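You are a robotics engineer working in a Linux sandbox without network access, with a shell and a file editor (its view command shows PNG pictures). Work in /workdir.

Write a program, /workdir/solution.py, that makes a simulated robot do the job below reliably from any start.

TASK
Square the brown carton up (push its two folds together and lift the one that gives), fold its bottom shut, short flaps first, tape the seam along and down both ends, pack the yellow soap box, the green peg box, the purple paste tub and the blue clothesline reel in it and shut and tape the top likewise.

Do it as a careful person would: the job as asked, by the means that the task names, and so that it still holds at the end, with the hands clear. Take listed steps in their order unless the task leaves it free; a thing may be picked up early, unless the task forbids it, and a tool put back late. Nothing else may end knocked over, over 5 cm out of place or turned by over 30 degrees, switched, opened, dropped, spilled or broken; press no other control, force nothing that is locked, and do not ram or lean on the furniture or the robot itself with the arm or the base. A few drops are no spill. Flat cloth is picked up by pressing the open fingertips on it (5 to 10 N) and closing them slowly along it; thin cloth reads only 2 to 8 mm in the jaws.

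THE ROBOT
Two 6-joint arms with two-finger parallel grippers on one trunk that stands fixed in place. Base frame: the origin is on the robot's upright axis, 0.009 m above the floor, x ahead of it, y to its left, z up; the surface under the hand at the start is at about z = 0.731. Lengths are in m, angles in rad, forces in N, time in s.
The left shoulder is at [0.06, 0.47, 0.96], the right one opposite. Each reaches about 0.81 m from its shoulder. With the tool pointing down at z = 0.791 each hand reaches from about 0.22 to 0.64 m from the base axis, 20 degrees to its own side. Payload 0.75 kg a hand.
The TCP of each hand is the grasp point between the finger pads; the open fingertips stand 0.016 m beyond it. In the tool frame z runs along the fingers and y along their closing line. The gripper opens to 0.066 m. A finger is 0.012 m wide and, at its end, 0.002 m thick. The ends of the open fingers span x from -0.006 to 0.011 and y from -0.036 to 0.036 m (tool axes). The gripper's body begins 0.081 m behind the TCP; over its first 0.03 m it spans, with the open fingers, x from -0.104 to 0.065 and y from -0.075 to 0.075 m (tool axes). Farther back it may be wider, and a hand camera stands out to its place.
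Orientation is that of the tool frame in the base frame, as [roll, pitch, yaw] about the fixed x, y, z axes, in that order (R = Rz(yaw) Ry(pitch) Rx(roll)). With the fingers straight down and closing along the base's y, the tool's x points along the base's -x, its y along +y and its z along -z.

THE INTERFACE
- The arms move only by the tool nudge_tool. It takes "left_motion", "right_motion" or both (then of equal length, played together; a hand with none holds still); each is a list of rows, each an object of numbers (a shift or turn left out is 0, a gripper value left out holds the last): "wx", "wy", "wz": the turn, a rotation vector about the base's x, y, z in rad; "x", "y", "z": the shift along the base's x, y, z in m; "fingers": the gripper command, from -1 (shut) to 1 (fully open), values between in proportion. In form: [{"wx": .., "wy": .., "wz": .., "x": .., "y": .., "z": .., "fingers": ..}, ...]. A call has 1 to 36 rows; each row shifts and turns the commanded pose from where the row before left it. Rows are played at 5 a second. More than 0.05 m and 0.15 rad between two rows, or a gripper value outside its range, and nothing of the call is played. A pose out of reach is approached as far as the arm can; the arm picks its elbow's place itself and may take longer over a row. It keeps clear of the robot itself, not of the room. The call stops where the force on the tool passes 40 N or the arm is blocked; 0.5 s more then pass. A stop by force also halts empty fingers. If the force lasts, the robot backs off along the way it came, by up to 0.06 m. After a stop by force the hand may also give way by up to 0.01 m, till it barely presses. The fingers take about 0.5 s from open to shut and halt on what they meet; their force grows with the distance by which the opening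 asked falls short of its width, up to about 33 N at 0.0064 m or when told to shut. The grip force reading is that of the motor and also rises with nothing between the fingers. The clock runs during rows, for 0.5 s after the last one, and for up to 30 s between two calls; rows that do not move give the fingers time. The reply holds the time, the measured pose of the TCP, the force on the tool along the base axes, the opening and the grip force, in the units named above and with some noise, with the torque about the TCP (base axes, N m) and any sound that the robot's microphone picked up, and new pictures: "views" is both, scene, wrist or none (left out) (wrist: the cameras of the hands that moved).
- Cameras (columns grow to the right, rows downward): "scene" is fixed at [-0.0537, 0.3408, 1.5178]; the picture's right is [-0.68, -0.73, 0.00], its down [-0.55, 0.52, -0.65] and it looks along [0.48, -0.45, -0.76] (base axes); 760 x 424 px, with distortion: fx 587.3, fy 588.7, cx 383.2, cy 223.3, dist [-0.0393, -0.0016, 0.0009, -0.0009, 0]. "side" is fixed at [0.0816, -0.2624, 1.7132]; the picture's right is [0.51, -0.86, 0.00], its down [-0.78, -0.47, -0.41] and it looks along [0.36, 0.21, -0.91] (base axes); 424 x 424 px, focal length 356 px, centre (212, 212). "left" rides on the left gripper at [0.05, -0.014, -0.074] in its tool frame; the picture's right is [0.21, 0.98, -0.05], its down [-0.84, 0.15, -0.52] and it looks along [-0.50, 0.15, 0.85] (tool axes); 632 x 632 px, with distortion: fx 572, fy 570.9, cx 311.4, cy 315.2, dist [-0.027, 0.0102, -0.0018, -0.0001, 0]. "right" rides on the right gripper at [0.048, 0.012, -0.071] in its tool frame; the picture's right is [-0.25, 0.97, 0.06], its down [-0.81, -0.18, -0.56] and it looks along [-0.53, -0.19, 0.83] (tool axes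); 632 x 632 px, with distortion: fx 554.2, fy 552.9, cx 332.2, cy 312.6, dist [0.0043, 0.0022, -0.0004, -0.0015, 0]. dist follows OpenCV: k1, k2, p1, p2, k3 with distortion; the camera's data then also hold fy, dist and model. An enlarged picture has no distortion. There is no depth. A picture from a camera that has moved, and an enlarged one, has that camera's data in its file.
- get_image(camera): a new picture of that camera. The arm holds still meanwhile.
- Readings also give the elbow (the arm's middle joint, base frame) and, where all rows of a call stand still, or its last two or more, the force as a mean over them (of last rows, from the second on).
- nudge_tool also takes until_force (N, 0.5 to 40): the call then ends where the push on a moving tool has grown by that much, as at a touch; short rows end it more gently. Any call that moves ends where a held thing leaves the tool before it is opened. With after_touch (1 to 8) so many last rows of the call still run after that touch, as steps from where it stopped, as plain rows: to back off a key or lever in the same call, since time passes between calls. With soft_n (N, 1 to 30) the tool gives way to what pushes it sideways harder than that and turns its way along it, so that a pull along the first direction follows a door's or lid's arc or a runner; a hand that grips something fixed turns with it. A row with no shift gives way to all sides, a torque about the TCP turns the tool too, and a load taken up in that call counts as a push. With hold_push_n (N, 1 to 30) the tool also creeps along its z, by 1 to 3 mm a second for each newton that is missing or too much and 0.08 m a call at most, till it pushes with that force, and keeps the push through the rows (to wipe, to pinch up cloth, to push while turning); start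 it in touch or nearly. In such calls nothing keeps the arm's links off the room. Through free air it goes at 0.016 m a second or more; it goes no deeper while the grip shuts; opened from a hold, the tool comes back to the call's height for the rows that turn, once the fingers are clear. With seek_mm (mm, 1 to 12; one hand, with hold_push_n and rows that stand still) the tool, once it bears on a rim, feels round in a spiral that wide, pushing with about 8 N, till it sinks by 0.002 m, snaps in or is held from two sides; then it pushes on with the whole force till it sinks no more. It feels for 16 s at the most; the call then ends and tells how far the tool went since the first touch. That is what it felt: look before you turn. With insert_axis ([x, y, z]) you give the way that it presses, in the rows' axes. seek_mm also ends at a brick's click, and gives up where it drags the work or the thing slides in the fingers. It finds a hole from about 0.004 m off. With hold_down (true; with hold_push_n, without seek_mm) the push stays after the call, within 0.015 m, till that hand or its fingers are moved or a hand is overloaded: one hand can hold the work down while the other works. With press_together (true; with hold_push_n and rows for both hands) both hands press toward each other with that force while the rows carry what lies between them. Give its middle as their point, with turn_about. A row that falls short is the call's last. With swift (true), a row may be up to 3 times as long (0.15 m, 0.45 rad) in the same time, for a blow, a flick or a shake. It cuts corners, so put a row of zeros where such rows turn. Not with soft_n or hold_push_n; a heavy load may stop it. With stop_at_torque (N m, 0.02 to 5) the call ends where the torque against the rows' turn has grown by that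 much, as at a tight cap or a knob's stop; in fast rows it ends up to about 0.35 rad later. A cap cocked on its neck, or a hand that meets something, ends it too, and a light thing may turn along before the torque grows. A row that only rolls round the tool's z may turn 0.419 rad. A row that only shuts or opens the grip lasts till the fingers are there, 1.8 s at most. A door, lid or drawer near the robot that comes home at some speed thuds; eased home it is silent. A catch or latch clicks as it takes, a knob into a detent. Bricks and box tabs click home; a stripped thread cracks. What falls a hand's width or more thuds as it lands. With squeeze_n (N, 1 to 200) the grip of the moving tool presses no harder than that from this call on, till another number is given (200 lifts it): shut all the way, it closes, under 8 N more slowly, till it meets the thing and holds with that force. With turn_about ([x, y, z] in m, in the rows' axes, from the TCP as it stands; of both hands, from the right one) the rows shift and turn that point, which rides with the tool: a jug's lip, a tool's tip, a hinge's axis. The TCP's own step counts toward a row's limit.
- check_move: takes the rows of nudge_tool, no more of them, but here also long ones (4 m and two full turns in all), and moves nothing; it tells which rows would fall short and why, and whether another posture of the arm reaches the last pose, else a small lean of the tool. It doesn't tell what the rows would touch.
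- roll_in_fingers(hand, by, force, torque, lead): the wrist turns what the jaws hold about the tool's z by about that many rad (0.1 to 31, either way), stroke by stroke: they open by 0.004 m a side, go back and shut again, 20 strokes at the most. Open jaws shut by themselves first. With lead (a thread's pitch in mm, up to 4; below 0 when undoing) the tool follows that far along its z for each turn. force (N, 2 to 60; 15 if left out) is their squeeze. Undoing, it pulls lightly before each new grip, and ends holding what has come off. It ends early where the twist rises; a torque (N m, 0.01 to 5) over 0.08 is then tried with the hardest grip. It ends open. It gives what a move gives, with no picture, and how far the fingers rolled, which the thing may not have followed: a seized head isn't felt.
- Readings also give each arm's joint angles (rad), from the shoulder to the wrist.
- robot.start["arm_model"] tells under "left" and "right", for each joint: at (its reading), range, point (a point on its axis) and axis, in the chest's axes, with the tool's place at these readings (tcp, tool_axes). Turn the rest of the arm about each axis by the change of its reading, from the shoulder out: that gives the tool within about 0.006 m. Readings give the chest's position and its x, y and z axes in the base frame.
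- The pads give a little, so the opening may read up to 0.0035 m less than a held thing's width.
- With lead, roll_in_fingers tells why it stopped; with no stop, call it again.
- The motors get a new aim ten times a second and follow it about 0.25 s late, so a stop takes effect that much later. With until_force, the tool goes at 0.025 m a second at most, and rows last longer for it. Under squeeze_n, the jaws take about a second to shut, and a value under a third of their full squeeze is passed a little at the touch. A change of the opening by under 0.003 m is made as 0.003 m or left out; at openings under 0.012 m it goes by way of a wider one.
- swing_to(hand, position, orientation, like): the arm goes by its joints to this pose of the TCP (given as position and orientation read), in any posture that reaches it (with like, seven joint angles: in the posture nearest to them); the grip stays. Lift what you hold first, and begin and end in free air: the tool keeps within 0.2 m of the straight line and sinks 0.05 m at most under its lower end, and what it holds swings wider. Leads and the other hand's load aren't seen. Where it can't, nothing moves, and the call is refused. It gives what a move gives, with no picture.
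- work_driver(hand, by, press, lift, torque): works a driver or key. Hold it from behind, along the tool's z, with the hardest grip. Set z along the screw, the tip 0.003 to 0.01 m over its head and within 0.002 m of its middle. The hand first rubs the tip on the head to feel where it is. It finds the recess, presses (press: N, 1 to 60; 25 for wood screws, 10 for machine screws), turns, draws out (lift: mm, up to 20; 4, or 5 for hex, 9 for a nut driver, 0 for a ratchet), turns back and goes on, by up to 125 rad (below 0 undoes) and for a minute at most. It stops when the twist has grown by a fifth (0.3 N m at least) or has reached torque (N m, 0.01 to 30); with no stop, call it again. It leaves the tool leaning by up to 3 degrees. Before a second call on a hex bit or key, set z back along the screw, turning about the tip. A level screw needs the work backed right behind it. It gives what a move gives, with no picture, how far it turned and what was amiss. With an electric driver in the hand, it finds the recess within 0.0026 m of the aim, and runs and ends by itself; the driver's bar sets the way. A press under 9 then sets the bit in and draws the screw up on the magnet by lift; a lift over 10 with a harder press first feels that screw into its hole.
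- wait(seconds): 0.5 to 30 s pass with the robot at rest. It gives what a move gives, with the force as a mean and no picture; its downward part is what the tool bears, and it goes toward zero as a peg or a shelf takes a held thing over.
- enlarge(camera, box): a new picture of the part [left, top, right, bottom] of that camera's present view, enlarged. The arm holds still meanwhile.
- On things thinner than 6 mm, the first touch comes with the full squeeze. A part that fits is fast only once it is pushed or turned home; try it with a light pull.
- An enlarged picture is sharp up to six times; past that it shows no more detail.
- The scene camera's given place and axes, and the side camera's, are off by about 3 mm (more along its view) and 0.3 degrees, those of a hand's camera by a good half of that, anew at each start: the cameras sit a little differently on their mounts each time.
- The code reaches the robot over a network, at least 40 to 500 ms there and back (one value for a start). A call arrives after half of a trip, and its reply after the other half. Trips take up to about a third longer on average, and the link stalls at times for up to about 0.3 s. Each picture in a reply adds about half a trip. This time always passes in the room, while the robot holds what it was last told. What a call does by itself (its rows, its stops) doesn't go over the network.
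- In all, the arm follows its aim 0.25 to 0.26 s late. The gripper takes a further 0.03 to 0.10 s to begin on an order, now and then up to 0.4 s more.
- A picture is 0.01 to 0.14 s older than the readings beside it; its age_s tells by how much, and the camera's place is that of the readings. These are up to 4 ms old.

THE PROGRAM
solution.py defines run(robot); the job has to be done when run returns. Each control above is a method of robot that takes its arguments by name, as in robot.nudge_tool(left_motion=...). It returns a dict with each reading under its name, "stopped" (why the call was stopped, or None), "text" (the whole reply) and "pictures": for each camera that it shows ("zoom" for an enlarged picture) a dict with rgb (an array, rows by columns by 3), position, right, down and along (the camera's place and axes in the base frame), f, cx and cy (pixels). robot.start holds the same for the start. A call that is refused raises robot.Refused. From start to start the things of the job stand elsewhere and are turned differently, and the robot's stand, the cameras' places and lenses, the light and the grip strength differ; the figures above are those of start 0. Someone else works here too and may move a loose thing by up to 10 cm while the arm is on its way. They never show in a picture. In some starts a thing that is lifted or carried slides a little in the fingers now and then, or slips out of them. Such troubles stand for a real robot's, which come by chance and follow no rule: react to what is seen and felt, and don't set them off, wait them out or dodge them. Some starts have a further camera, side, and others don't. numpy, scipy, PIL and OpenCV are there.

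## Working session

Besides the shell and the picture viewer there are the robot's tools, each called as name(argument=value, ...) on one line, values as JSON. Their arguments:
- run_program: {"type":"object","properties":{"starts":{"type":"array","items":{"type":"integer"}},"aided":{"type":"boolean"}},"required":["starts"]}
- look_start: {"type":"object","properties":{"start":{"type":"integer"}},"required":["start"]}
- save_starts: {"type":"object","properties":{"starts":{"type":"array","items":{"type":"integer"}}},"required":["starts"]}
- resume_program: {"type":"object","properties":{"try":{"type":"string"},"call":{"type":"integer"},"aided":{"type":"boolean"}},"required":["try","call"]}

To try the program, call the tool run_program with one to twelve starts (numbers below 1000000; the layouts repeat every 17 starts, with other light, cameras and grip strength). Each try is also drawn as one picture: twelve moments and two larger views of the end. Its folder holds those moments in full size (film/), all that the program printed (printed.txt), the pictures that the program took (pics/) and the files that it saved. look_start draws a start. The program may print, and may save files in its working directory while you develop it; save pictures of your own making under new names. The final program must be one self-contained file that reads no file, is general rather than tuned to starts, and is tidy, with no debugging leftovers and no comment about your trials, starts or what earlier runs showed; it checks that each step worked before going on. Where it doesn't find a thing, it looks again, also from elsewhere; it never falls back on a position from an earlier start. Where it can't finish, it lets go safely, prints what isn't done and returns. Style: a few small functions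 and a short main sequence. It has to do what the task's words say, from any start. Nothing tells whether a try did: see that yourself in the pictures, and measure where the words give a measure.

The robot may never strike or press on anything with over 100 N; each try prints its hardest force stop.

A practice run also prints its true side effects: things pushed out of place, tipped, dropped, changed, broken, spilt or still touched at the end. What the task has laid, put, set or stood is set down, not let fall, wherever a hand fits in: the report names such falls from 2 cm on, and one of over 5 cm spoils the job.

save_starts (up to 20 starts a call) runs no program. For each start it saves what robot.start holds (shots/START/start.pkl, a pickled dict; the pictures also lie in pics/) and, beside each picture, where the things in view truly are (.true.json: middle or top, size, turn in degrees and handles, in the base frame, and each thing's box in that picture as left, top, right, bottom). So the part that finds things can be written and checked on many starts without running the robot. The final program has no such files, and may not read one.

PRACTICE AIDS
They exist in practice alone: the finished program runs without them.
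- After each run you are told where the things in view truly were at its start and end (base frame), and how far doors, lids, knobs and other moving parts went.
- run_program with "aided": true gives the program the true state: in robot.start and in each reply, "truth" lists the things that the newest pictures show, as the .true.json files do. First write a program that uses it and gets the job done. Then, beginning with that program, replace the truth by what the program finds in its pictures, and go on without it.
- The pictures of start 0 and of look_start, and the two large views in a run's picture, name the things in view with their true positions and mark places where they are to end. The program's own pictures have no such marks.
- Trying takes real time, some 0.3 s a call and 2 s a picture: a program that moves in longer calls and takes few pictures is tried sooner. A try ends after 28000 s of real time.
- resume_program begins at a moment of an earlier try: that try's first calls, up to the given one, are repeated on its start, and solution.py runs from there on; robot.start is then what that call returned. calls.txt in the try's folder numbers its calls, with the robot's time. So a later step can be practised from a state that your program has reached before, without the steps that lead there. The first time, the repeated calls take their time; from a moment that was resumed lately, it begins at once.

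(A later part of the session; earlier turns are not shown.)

```bash
cd /workdir; cat runs/077_start5/printed.txt | head -150; ls runs/077_start5
```

```text
   56 look carton q0.99 (379 -165)-2 err (3 3 -0) r(-0 -0 0) -88/-88 0/0 0/0 0/nan 0/-0
   66  (430 -122 820) y-2 t(90 0) -30 0 0 0 -0 lag (4 2 2) (3 -2 2)
   69  (433 -77 831) y-3 t(90 0) 1 0 0 0 -0 lag (-1 -1 0) (3 -6 2)
   81 square carton q0.87 (382 -95)-2 err (0 1 -0) r(-0 0 0) 4/4 0/0 0/-0 0/0 0/0
== 81 done: squaring the carton up
   place carton [ 360. -240.] 15 7.4 [0.  0.1 1.5 0.1 0.  0.1 0.1 0.  0.  0.1 4.3 0.1 0. ]
   87 look carton q0.95 (383 -94)-2 err (1 1 -1) r(-0 0 0) 4/4 0/0 0/-0 0/0 0/0
   95 look carton q0.58 (372 -229)22 err (18 6 -0) r(-0 1 8) -7/-0 1/-2 0/-0 0/0 0/0
   100 look carton q0.51 (351 -244)16 err (21 4 -1) r(0 0 9) -9/-0 1/2 0/-0 0/0 0/0
   105 look carton q0.50 (345 -228)16 err (21 4 -1) r(0 0 8) -8/0 2/2 0/-0 0/0 0/0
   110 look carton q0.51 (341 -214)16 err (20 5 -1) r(-0 0 8) -6/3 3/2 0/-0 0/0 0/0
   115 look carton q0.51 (337 -198)15 err (20 5 -1) r(0 0 8) -5/3 3/2 0/-0 0/0 0/0
   127 look carton q0.97 (329 -178)9 err (4 2 -1) r(-0 0 1) 1/1 1/-0 0/-0 0/0 4/0
== 127 done: standing it bottom up
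   131 look carton q0.97 (328 -178)8 err (4 2 -1) r(-0 0 0) 1/1 1/-0 0/-0 1/0 1/0
   149 short (323 -181 879) y8 t(0 0) 0 -0 97 0 97 lag (3 3 -1) (0 -3 0)
   157 look carton q0.80 (325 -179)8 err (4 3 -1) r(-0 -0 0) 1/0 1/-0 95/98 -1/0 61/58
[169] stopped in row 2 (right hand): the held thing left the tool
   173 deep (322 -178 879) y9 t(0 0) -2 -0 98 0 153 lag (6 3 3) (-1 -2 -2)
   182 look carton q0.77 (327 -175)9 err (5 2 -3) r(-0 0 0) 0/-2 1/-0 95/98 -2/0 97/93
   204 look carton q0.84 (328 -176)10 err (2 2 -2) r(0 -0 0) -2/-2 -0/-0 90/90 79/81 97/93
   230 look carton q0.84 (327 -176)9 err (2 3 -1) r(-0 -0 -0) -2/-2 47/47 90/89 69/70 97/93
   248 look carton q0.88 (328 -176)9 err (3 2 -1) r(0 -0 -0) -2/-2 87/90 90/90 89/90 96/93
== 248 done: folding the bottom shut
   place gun [ 526. -681.] -10 4.0 [0.  1.1 1.7]
   254 look gun q0.57 (378 -481)-10 err (11 5 -1)(11 5 -1)
   260 held(43 -11 -7)a18 w22 gun q0.31 (383 -467)-14 err (16 16 1)(15 11 -0)
   263 held(41 -11 2)a28 w22 gun q0.17 (400 -471)-15 err (-1 20 -14)(8 10 -7)
   267 held(48 -11 14)a26 w22 gun q0.33 (367 -336)-174 err (35 -4 4)(17 -0 1)
[269] rip [272] rip    273 roller (-0 -102 5) true (-2 -136 4)
   275 held(53 -5 20)a21 w22 gun q0.26 (359 -315)178 err (40 0 9)(17 5 6)
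[278] rip    280 roller (2 -108 21) true (18 -119 17)
   283 roller (-0 -33 22) true (1 -63 16)
[287] snap    289 roller (-0 70 23) true (-3 40 16)
   293 look carton q0.62 (327 -176)9 err (2 1 -1) r(-0 0 -1) -2/-2 91/90 90/90 89/90 96/93
   294 held(53 -12 19)a20 w22 gun q0.21 (318 -126)-169 err (33 -1 10)(21 4 6)
   303 roller (-6 109 21) true (-8 100 16)
[308] rip, snap    310 roller (-2 123 -45) true (19 141 -71)
   316 held(58 -4 19)a21 w22 gun q0.26 (299 3)-172 err (36 13 15)(14 6 15)
   326 look gun q0.70 (536 -691)-12 err (11 6 0)(11 6 0)
== 326 done: taping the bottom
   329 look carton q0.90 (327 -178)10 err (3 3 -1) r(-0 0 0) -0/-0 87/90 89/90 87/90 96/93
   place carton [ 330. -240.] 10 2.2 [0.  0.1 0.1 0.1 0.4 0.1 0.  0.4 0.1 0.1 0.1]
   340 180 (329 -243 920) y8 t(-0 5) 1 nan -0 0 0 lag (-3 1 -8) (-1 2 2)
   348 look carton q0.84 (332 -241)8 err (4 2 1) r(0 -1 0) 1/2 1/0 1/-0 -1/0 5/0
== 348 done: turning the carton upright
   place soap b [360.   0.] 30 2.0 [0.  1.8 0.2]
   355 look soap b q0.65 (452 218)85 err (-3 5 -1) 0 (1 -0 -0)
   360 held(3 -1 30)a-2 w49 soap b q0.74 (453 218)84 err (-2 4 -2) -1 (1 -0 -0)
   362 held(2 -2 30)a-0 w49 soap b q0.48 (357 -1)32 err (1 5 -1) 1 (1 -0 -0)
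   378 look soap b q0.79 (361 0)29 err (3 4 -2) 0 (1 -0 -0)
   383 held(-4 -0 30)a15 w49 soap b q0.75 (362 -1)29 err (4 6 -3) 0 (1 -0 -0)
   387 held(-5 -1 29)a16 w49 soap b q0.69 (275 -181)98 err (1 7 -0) -0 (1 -0 -0)
   405 look carton q0.99 (335 -241)7 err (5 2 1) r(-0 1 0) 1/2 2/-0 0/-0 -2/0 1/0
   soap(-43 61 -79)t1
== 405 done: packing the soap box
   place peg bo [360.   0.] 150 4.0 [0.  3.9 0.1]
   410 look peg bo q0.88 (559 210)143 err (1 4 -1) 0 (1 -0 -1)
   415 held(1 2 28)a1 w50 peg bo q0.43 (561 210)143 err (1 4 -0) 0 (1 -0 -1)
   417 held(2 2 28)a1 w50 peg bo q0.39 (355 -2)150 err (3 3 -1) 1 (1 -0 -1)
   431 look peg bo q0.59 (359 1)149 err (3 3 -0) -1 (1 -0 -1)
   436 held(3 0 32)a-1 w50 peg bo q0.74 (360 -0)150 err (5 2 -4) 1 (1 -0 -1)
   440 held(2 1 31)a0 w50 peg bo q0.86 (371 -174)-83 err (2 6 -2) -0 (1 -0 -1)
   458 look carton q0.98 (335 -240)7 err (5 3 1) r(-0 1 0) 1/2 3/-0 0/-1 -2/0 1/0
   soap(-43 61 -79)t1 peg (40 56 -77)t1
== 458 done: packing the peg box
   place paste  [360.   0.] 60 1.6 [0.  1.  0.6]
   463 look paste  q0.81 (628 271)95 err (-1 6 -0) 44 (1 0 0)
   468 held(-2 8 30)a0 w46 paste  q0.64 (631 272)94 err (2 7 -2) -45 (1 0 0)
   470 held(-3 7 31)a2 w46 paste  q0.60 (357 -3)60 err (6 3 -3) 45 (1 0 0)
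   484 look paste  q0.55 (353 -3)60 err (1 -0 -1) -45 (1 0 0)
   489 held(-5 1 32)a-1 w46 paste  q0.60 (354 0)63 err (2 3 -6) -42 (1 0 0)
   491 held(-4 0 31)a-1 w46 paste  q0.40 (380 -256)65 err (4 5 -1) 45 (1 0 0)
   507 look carton q0.97 (336 -241)7 err (5 2 2) r(-0 1 0) 1/2 3/-0 0/-1 -2/0 2/0
   soap(-43 61 -79)t1 peg (40 57 -77)t1 past(46 -18 -79)t6
== 507 done: packing the paste tub
   place clothe [360.   0.] 120 2.9 [0.  1.8 1.1]
   512 look clothe q0.80 (659 169)125 err (3 6 -0) 14 (-0 -3 -3)
   517 held(2 2 29)a-32 w56 clothe q0.68 (656 171)125 err (-1 6 1) 15 (-0 -3 -3)
   519 held(3 3 31)a-33 w56 clothe q0.75 (360 -5)120 err (2 3 -0) 15 (-0 -3 -3)
   532 look clothe q0.57 (361 -3)120 err (4 0 0) 15 (-0 -3 -3)
   546 look clothe q0.37 (361 -3)120 err (91 36 0) 17 (-0 -3 -3)
FAILED 546 packing the clothesline reel : the clothesline reel is not as expected ['pack:95', 'pick:40', 'approach:383', 'look:58', 'look:439']
calls.txt
film
film.png
look100.jpg
look105.jpg
look110.jpg
look115.jpg
look127.jpg
look131.jpg
look157.jpg
look182.jpg
look204.jpg
look230.jpg
look248.jpg
look254.jpg
look260.jpg
look263.jpg
look267.jpg
look275.jpg
look293.jpg
look294.jpg
look316.jpg
look326.jpg
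look329.jpg
look348.jpg
look355.jpg
look360.jpg
look362.jpg
look378.jpg
look383.jpg
look387.jpg
look405.jpg
look410.jpg
look415.jpg
look417.jpg
look431.jpg
look436.jpg
look440.jpg
look458.jpg
look463.jpg
look468.jpg
look470.jpg
look484.jpg
look489.jpg
look491.jpg
look507.jpg
look512.jpg
look517.jpg
look519.jpg
look532.jpg
look546.jpg
look56.jpg
look81.jpg
look87.jpg
look95.jpg
pics
printed.txt
solution.py
st
```

```bash
cd /workdir; cat dev/core.py
```

```text
from functools import partial
from itertools import product

import cv2
import numpy as np
from numpy.linalg import inv, norm
from scipy import ndimage
from scipy.spatial.transform import Rotation

# ---------------------------------------------------------------- geometry

X, Y, Z = np.eye(3)
NONE = np.zeros(3)
HANDS = ('left', 'right')


class Failed(Exception):
    """A step could not be done or did not work."""


def vec(*values):
    return np.array(values, float)


def unit(v):
    return np.asarray(v, float) / norm(v, axis=-1, keepdims=True)


def shorten(v, length):
    return v * length / max(length, norm(v))


def rot(axis, degrees):
    return Rotation.from_rotvec(unit(axis) * np.radians(degrees)).as_matrix()


def rotvec(R):
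    return Rotation.from_matrix(R).as_rotvec()


def pose(p=(0, 0, 0), R=np.eye(3)):
    """4 x 4 transforms from positions and rotations."""
    T = np.zeros(np.broadcast_shapes(np.shape(p)[:-1], np.shape(R)[:-2]) + (4, 4))
    T[..., :3, :3], T[..., :3, 3], T[..., 3, 3] = R, p, 1
    return T


def place(T, points):
    return np.asarray(points, float) @ T[:3, :3].T + T[:3, 3]


def aim(azimuth, down, roll=0):
    """Tool axes with the fingers toward `azimuth` and `down` degrees below level; at roll 0 its x is underneath."""
    return rot(Z, azimuth) @ rot(Y, 90 + down) @ rot(Z, roll)


def tip_at(p, R):
    """The tool pose that has the fingertips at p."""
    return pose(np.asarray(p, float) - .016 * R[:, 2], R)


def blend(A, B, s):
    """Poses at the fractions s of the straight way from A to B."""
    s = np.asarray(s, float)[:, None]
    turn = Rotation.from_rotvec(s * rotvec(B[:3, :3] @ A[:3, :3].T)).as_matrix()
    return pose(A[:3, 3] + s * (B[:3, 3] - A[:3, 3]), turn @ A[:3, :3])


def block(T, low, high):
    """An obstacle: the box between two corners, given in the frame T."""
    return T @ pose((vec(*low) + high) / 2), (vec(*high) - low) / 2


def block_distance(points, blocks):
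    """Signed distance from each point to the nearest block; one with only a radius and a half height is a cylinder."""
    best = np.full(points.shape[:-1], 1.)
    for T, half in blocks:
        d = np.abs((points - T[:3, 3]) @ T[:3, :3])
        d = (d if len(half) == 3 else np.stack([norm(d[..., :2], axis=-1), d[..., 2]], -1)) - half
        best = np.minimum(best, norm(np.maximum(d, 0), axis=-1) + np.minimum(d.max(-1), 0))
    return best


# ---------------------------------------------------------------- arms

UPPER, FORE, HAND, CRANK = .3058, .3, .1998, .1966
LIMITS = np.array([[-3., -1.78, .12, -3., -1.79, -3.], [3., 1.19, 3.05, 3., 2.15, 3.]])
FRICTION = vec(.005, .0085, .0085, .0016, .0025, .004)
SOFTNESS = vec(.0125, .006, .006, .0125, .0125, .035)
PALM = np.array([[x, y, -.098, .021] for x in (-.012, .012) for y in (-.056, -.02, .02, .056)]
                + [[x, y, -.09, .012] for x in (-.018, .018) for y in (-.068, .068)]
                + [[-.092, 0, -.112, .033], [-.05, 0, -.125, .025], [0, 0, -.135, .038], [0, 0, -.17, .036]])
FINGER = np.array([[0, .002, .011, .005], [0, .005, -.002, .009], [0, .007, -.02, .014],
                   [-.015, .009, -.043, .016], [.015, .009, -.043, .016], [0, .008, -.068, .02]])


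def turn_about(axis, angles):
    return Rotation.from_rotvec(np.reshape(angles, (-1, 1)) * axis).as_matrix().reshape(np.shape(angles) + (3, 3))


class Arm:
    """Kinematics, droop and outline of one arm, and where it was last sent."""

    def __init__(self, name):
        self.name = name
        self.side = 1 if name == 'left' else -1
        self.shoulder = vec(.06, .47 * self.side, .96)
        self.signs = vec(-self.side, 1, 1, -self.side, 1, -self.side)
        self.q = self.sent = self.sure = None
        self.offset, self.lead = np.zeros(6), np.zeros(6)
        self.opening, self.push, self.push_at = .066, NONE, .016 * Z
        self.load, self.mass, self.mass_at = np.zeros((0, 4)), 0., NONE

    def links(self, q):
        """Tool pose, elbow and wrist at the joint angles q."""
        base = turn_about(Z, q[..., 0])
        elbow = self.shoulder + UPPER * (base @ turn_about(Y, q[..., 1] + CRANK))[..., 2]
        fore = base @ turn_about(Y, q[..., 1] + q[..., 2])
        wrist = elbow + FORE * fore[..., 2]
        R = fore @ turn_about(Z, q[..., 3]) @ turn_about(Y, q[..., 4]) @ turn_about(Z, q[..., 5])
        return pose(wrist + HAND * R[..., 2], R), elbow, wrist

    def tool(self, q=None):
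        return self.links(self.q if q is None else q)[0]

    def postures(self, T):
        """Both wrist postures for each tool pose; NaN where it is out of reach."""
        d = T[..., :3, 3] - HAND * T[..., :3, 2] - self.shoulder
        r = norm(d, axis=-1)
        near = np.clip(r, .1, UPPER + FORE - .004)
        waist, slope = np.arctan2(d[..., 1], d[..., 0]), np.arccos(d[..., 2] / r)
        upper = slope - np.arccos((UPPER ** 2 + near ** 2 - FORE ** 2) / (2 * UPPER * near)) - CRANK
        fore = slope + np.arccos((FORE ** 2 + near ** 2 - UPPER ** 2) / (2 * FORE * near))
        M = np.swapaxes(turn_about(Z, waist) @ turn_about(Y, fore), -1, -2) @ T[..., :3, :3]
        bend = np.where(r == near, np.arccos(np.clip(M[..., 2, 2], -1, 1)), np.nan)
        return np.stack([np.stack([waist, upper, fore - upper, np.arctan2(s * M[..., 1, 2], s * M[..., 0, 2]), s * bend,
                                   np.arctan2(s * M[..., 2, 1], -s * M[..., 2, 0])], -1) for s in (1, -1)], -2)

    def trace(self, poses, q):
        """The joint path that follows the poses without a jump from q on, or None."""
        options = self.postures(poses)
        if np.isnan(options).any():
            return None
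        path = []
        for pair in options:
            steps = (pair - q + np.pi) % (2 * np.pi) - np.pi
            q = q + steps[np.argmin(np.abs(steps).sum(1))]
            path.append(q)
        path = np.array(path)
        return path if (path > LIMITS[0]).all() and (path < LIMITS[1]).all() else None

    def droop(self, q):
        """How far the soft joints yield to the weight of the arm and its load, and to its push."""
        T, elbow, wrist = self.links(q + 1e-5 * np.eye(7, 6))
        own = .027 * elbow[:, 2] + .033 * wrist[:, 2] + .007 * T[:, 2, 2]
        work = 9.81 * self.mass * T[:, 2] @ np.r_[self.mass_at, 1] + T[:, :3] @ np.r_[self.push_at, 1] @ self.push
        return ((own[6] - own[:6]) + SOFTNESS * (work[6] - work[:6])) / 1e-5

    def give(self):
        """The matrix of how far the point of push yields to a newton."""
        points = self.tool(self.q + 1e-5 * np.eye(7, 6))[:, :3] @ np.r_[self.push_at, 1]
        J = (points[:6] - points[6]).T / 1e-5
        return J * SOFTNESS @ J.T

    def strain(self, q):
        """The torque with which the load's weight would swivel it between the pads."""
        R = self.tool(q)[..., :3, :3]
        return 9.81 * self.mass * np.abs(R[..., 2, :] @ np.cross(Y, self.mass_at))

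    def balls(self, q, opening=None):
        """Centres and radii of balls that cover the fingers, the hand, its load and the arm."""
        half = (self.opening if opening is None else opening) / 2
        fingers = [(FINGER + [0, half, 0, 0]) * [1, s, 1, 1] for s in (1, -1)]
        local = np.vstack(fingers + [PALM, [[.052, -.013 * self.side, -.078, .016]], self.load])
        T, elbow, wrist = self.links(np.atleast_2d(q))
        centres = np.einsum('nij,kj->nki', T[:, :3, :3], local[:, :3]) + T[:, None, :3, 3]
        s = np.linspace(0, 1, 7)[:, None]
        limbs = [wrist[:, None] * (1 - s) + elbow[:, None] * s, elbow[:, None] * (1 - s[1:]) + self.shoulder * s[1:]]
        return np.concatenate([centres] + limbs, 1), np.r_[local[:, 3], np.full(11, .04), .06, .08]


def gap(balls, blocks, other=None):
    """Least clearance, at each point of a path, from the blocks, from the own upper arm and from other balls."""
    def apart(a, b):
        return (norm(a[0][:, :, None] - b[0][:, None], axis=-1) - a[1][:, None] - b[1]).min((1, 2))

    centres, radii = balls
    own = apart((centres[:, :-13], radii[:-13]), (centres[:, -5::2], radii[-5::2])) - .04
    least = np.minimum((block_distance(centres, blocks) - radii).min(1), own)
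    return least if other is None else np.minimum(least, apart(balls, other) - .01)


def fine(strokes):
    """Cuts the hands' equally long lists of poses into short steps; also gives the indices of the corners."""
    out = {hand: [poses[0][None]] for hand, poses in strokes.items()}
    corners = [0]
    for i in range(1, len(next(iter(strokes.values())))):
        size = max(max(norm(s[i][:3, 3] - s[i - 1][:3, 3]) / .012,
                       norm(rotvec(s[i][:3, :3] @ s[i - 1][:3, :3].T)) / .06) for s in strokes.values())
        n = int(size) + 1
        for hand, s in strokes.items():
            out[hand].append(blend(s[i - 1], s[i], np.arange(1, n + 1) / n))
        corners.append(corners[-1] + n)
    return {hand: np.concatenate(parts) for hand, parts in out.items()}, corners


class Motion:
    """Plans and plays the motions of both arms."""

    def __init__(self, robot):
        self.robot = robot
        self.reply = robot.start
        self.arms = {hand: Arm(hand) for hand in HANDS}
        self.random = np.random.default_rng(0)
        for hand in HANDS:
            self.resync(hand)

    def call(self, name, **arguments):
        reply = getattr(self.robot, name)(**arguments)
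        if 'left_position' in reply:
            self.reply = reply
        return reply

    def rest(self, seconds):
        for _ in range(seconds // 20):
            self.call('wait', seconds=20)

    def reading(self, hand):
        return pose(self.reply[hand + '_position'], Rotation.from_euler('xyz', self.reply[hand + '_orientation']).as_matrix())

    def joints(self, hand):
        """The true joint angles: the readings corrected by the motors' offsets."""
        arm = self.arms[hand]
        return np.delete(self.reply[hand + '_joint angles'], 2) * arm.signs + arm.offset

    def measured(self, hand):
        return self.arms[hand].tool(self.joints(hand))

    def force(self, hand):
        return vec(*self.reply[hand + '_ft_force'])

    def width(self, hand):
        return self.reply[hand + '_grip_width']

    def tool(self, hand):
        return self.arms[hand].tool()

    def other(self, hand):
        arm = self.arms[HANDS[hand == 'left']]
        return arm.balls(arm.q)

    def resync(self, hand):
        """After a stop the arm's command is what holds it where it was measured."""
        arm = self.arms[hand]
        arm.q, arm.lead, arm.push = self.joints(hand), np.zeros(6), NONE
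        arm.sent, arm.sure = arm.tool(arm.q - arm.offset - arm.droop(arm.q)), False

    def swing(self, hand, q):
        """Sends an arm in free air outright to a nearby posture. False if that was refused or stopped."""
        arm = self.arms[hand]
        motors = q - arm.offset - arm.droop(q)
        T = arm.tool(motors)
        try:
            reply = self.call('swing_to', hand=hand, position=T[:3, 3].tolist(),
                              orientation=Rotation.from_matrix(T[:3, :3]).as_euler('xyz').tolist(),
                              like=np.insert(motors * arm.signs, 2, 0).tolist())
        except self.robot.Refused:
            return False
        arm.q, arm.sent, arm.lead, arm.sure = q, T, np.zeros(6), True
        if reply['stopped']:
            self.resync(hand)
        return arm.sure

    def play(self, paths, corners=None, speed=.2, grip=None, push=None, **options):
        """Plays equally long joint paths, leading them by the joints' droop and friction. False if it was stopped."""
        cost = 1e-6
        for hand, path in paths.items():
            T = self.arms[hand].tool(path)
            turn = norm(rotvec(T[1:, :3, :3] @ np.swapaxes(T[:-1, :3, :3], 1, 2)), axis=1)
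            shift = norm(np.diff(T[:, :3, 3], axis=0), axis=1)
            cost = np.maximum(cost, np.max([shift / min(speed / 5, .034), turn / min(speed * 1.2, .1),
                                            np.abs(np.diff(path, axis=0)).max(1) / .12], 0))
        pushes = {hand: (self.arms[hand].push, (push or {}).get(hand, self.arms[hand].push)) for hand in paths}
        cost = np.maximum(cost, max(norm(b - a) for a, b in pushes.values()) / 2.5 / len(cost))
        clock = np.r_[0, np.cumsum(cost)]
        marks = clock[[0, -1] if corners is None else corners]
        ticks = np.concatenate([np.linspace(a, b, int(b - a) + 2)[1:] for a, b in zip(marks, marks[1:])])
        for part in np.array_split(ticks, (len(ticks) + 35) // 36):
            rows = {hand + '_motion': [] for hand in paths}
            for (hand, path), tick in product(paths.items(), part):
                self.arms[hand].push = np.average(pushes[hand], 0, (clock[-1] - tick, tick))
                q = np.array([np.interp(tick, clock, joint) for joint in path.T])
                rows[hand + '_motion'].append(self.row(hand, q, (grip or {}).get(hand)))
            reply = self.call('nudge_tool', **rows, **options)
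            if reply['stopped'] or 'out of reach' in reply['text']:
                for hand in paths:
                    self.resync(hand)
                return False
        return True

    def row(self, hand, q, opening):
        """The row of nudge_tool that takes the arm on to q."""
        arm = self.arms[hand]
        arm.lead = np.clip(arm.lead + .7 * (q - arm.q), -FRICTION, FRICTION)
        T = arm.tool(q - arm.offset - arm.droop(q) + arm.lead)
        shift, turn = shorten(T[:3, 3] - arm.sent[:3, 3], .049), shorten(rotvec(T[:3, :3] @ arm.sent[:3, :3].T), .149)
        row = dict(zip(('x', 'y', 'z', 'wx', 'wy', 'wz'), map(float, np.r_[shift, turn])))
        arm.q, arm.sent = q, pose(arm.sent[:3, 3] + shift, Rotation.from_rotvec(turn).as_matrix() @ arm.sent[:3, :3])
        if opening is not None:
            arm.opening, row['fingers'] = opening, float(np.clip(opening / .033 - 1, -1, 1))
        return row

    def move(self, strokes, speed=.12, **options):
        """Straight moves through the given poses, both hands in step. False if it was stopped."""
        count = max(map(len, strokes.values()))
        poses, corners = fine({hand: [self.tool(hand), *s] + [s[-1]] * (count - len(s)) for hand, s in strokes.items()})
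        paths = {hand: self.arms[hand].trace(poses[hand], self.arms[hand].q) for hand in poses}
        if any(path is None for path in paths.values()):
            raise Failed('a pose is out of reach')
        return self.play(paths, corners, speed, **options)

    def press(self, push, **options):
        """Changes the forces with which the hands push where they stand."""
        return self.move({hand: [self.tool(hand)] for hand in push}, push=push, **options)

    def leave(self, hand, T, *shifts):
        """Ends a hand's push and moves it away by the shifts, which are given in the axes of T."""
        if self.arms[hand].push.any():
            self.press({hand: NONE})
        self.move({hand: [pose(T[:3, :3] @ shift) @ self.tool(hand) for shift in shifts]})

    def lag(self, hand):
        """From where the point of push is to where it should be."""
        at = self.arms[hand].push_at
        return place(self.tool(hand), at) - place(self.measured(hand), at)

    def follow(self, strokes, limit=8., speed=.06, bear=NONE, **options):
        """Moves pose by pose with the force `bear`, and across it with a limited push that makes up for the lag."""
        across = np.eye(3) - np.outer(bear, bear) / max(bear @ bear, 1e-9)
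        for i in range(max(map(len, strokes.values()))):
            push = {}
            for hand in strokes:
                arm = self.arms[hand]
                more = np.linalg.solve(arm.give() + .0012 * np.eye(3), across @ self.lag(hand))
                push[hand] = bear + shorten(across @ (arm.push + more), limit)
            if not self.move({hand: [s[min(i, len(s) - 1)]] for hand, s in strokes.items()}, speed, push=push, **options):
                return False
        return True

    def grip(self, openings, **options):
        rows = {hand + '_motion': [self.row(hand, self.arms[hand].q, w) for _ in range(3)] for hand, w in openings.items()}
        if self.call('nudge_tool', **rows, **options)['stopped']:
            for hand in openings:
                self.arms[hand].sure = False

    def choose(self, hand, candidates, blocks, opening=None, other=None, enough=.025, from_here=False):
        """Of (cost, stroke) pairs, the stroke that the arm follows best; gives its cost, poses and joint path."""
        arm, best = self.arms[hand], (np.inf, None, None)
        for cost, stroke in sorted(candidates, key=lambda c: c[0]):
            if cost >= best[0]:
                break
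            poses = fine({hand: [arm.tool()] * from_here + stroke})[0][hand]
            for q in [arm.q] if from_here else arm.postures(poses[0]):
                path = arm.trace(poses, q)
                if path is None:
                    continue
                total = (cost + 20 * max(0, .15 - np.min([path - LIMITS[0], LIMITS[1] - path]))
                         + 4 * max(0, np.abs(np.diff(path, axis=0)).max(initial=0) - .2) + .05 * np.abs(q - arm.q).max()
                         + 20 * max(0, .3 - np.abs(path[:, 4]).min())
                         + 100 * max(0, norm(arm.links(path)[2] - arm.shoulder, axis=1).max() - .58))
                if total < best[0]:
                    total += 200 * max(0, enough - gap(arm.balls(path, opening), blocks, other).min())
                if total < best[0]:
                    best = total, stroke, path
        return best

    def swept(self, hand, poses):
        """The balls that an arm fills on its way through the poses."""
        arm = self.arms[hand]
        path = arm.trace(fine({hand: [arm.tool()] + poses})[0][hand], arm.q)
        centres, radii = arm.balls(arm.q if path is None else path[::3])
        return centres.reshape(1, -1, 3), np.tile(radii, len(centres)) - .01

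    def route(self, hand, goal, blocks):
        """A joint path to the posture `goal` that keeps clear of the blocks and the other arm and spares the grip."""
        arm, other = self.arms[hand], self.other(hand)
        ends = np.array([arm.q, goal])
        spare = gap(arm.balls(ends), blocks, other)

        def line(a, b):
            return np.linspace(a, b, int(np.max(np.abs(b - a) / vec(.03, .03, .04, .08, .08, .1))) + 2)

        def free(a, b):
            path = line(a, b)
            if arm.strain(path).max() > max(.26, arm.strain(ends).max() + .01):
                return False
            away = np.abs((path[:, None] - ends) * vec(1, 1, 1, .4, .4, .4)).max(2)
            needed = np.minimum(.03, (spare - .003 + .06 * away).min(1))
            return all((gap(arm.balls(path[k::4]), blocks, other) > needed[k::4]).all() for k in (0, 2, 1, 3) if k < len(path))

        trees = [[(arm.q,)], [(goal,)]]
        chain = (arm.q, goal) if free(arm.q, goal) else None
        for attempt in range(1500):
            if chain:
                return np.concatenate([line(a, b) for a, b in zip(chain, chain[1:])])
            grown, far = trees[attempt % 2], trees[1 - attempt % 2]
            q = ends[0] + np.repeat(self.random.random(2), 3) * (ends[1] - ends[0]) - vec(0, .3, .1, 0, 0, 0)
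            q = np.clip(q + self.random.normal(size=6) * vec(.2, .2, .2, .3, .4, .3) * min(2.5, .5 + attempt / 80), *LIMITS)
            branch = min(grown, key=lambda b: norm(b[-1] - q) + .3 * len(b))
            q = next((p for p in (q, (q + 2 * branch[-1]) / 3) if free(branch[-1], p)), None)
            if q is not None:
                grown.append(branch + (q,))
                twig = min(far, key=lambda b: norm(b[-1] - q))
                if free(q, twig[-1]):
                    chain = (grown[-1] + twig[::-1])[::-1 if attempt % 2 else 1]
        raise Failed(f'the {hand} arm finds no free way')

    def travel(self, hand, goal, blocks, speed=.2):
        """Takes the arm through free air to the posture `goal`; it swings by its joints where the wrist is straight."""
        arm = self.arms[hand]

        def cover(part):
            if abs(part[0, 4]) < .15 and all(self.swing(hand, q) for q in part[::-8][::-1]):
                return True
            return self.play({hand: np.vstack([arm.q, part[np.abs(part - arm.q).sum(1).argmin():]])}, speed=speed)

        for _ in range(3):
            path = self.route(hand, goal, blocks)
            parts = np.split(path, np.flatnonzero(np.diff(np.abs(path[:, 4]) < .15)) + 1)
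            if all(map(cover, parts)) and np.abs(self.joints(hand) - goal).max() < .8:
                if not arm.sure:
                    self.swing(hand, goal)
                return
            self.resync(hand)
        raise Failed(f'the {hand} arm does not get to its place')
```

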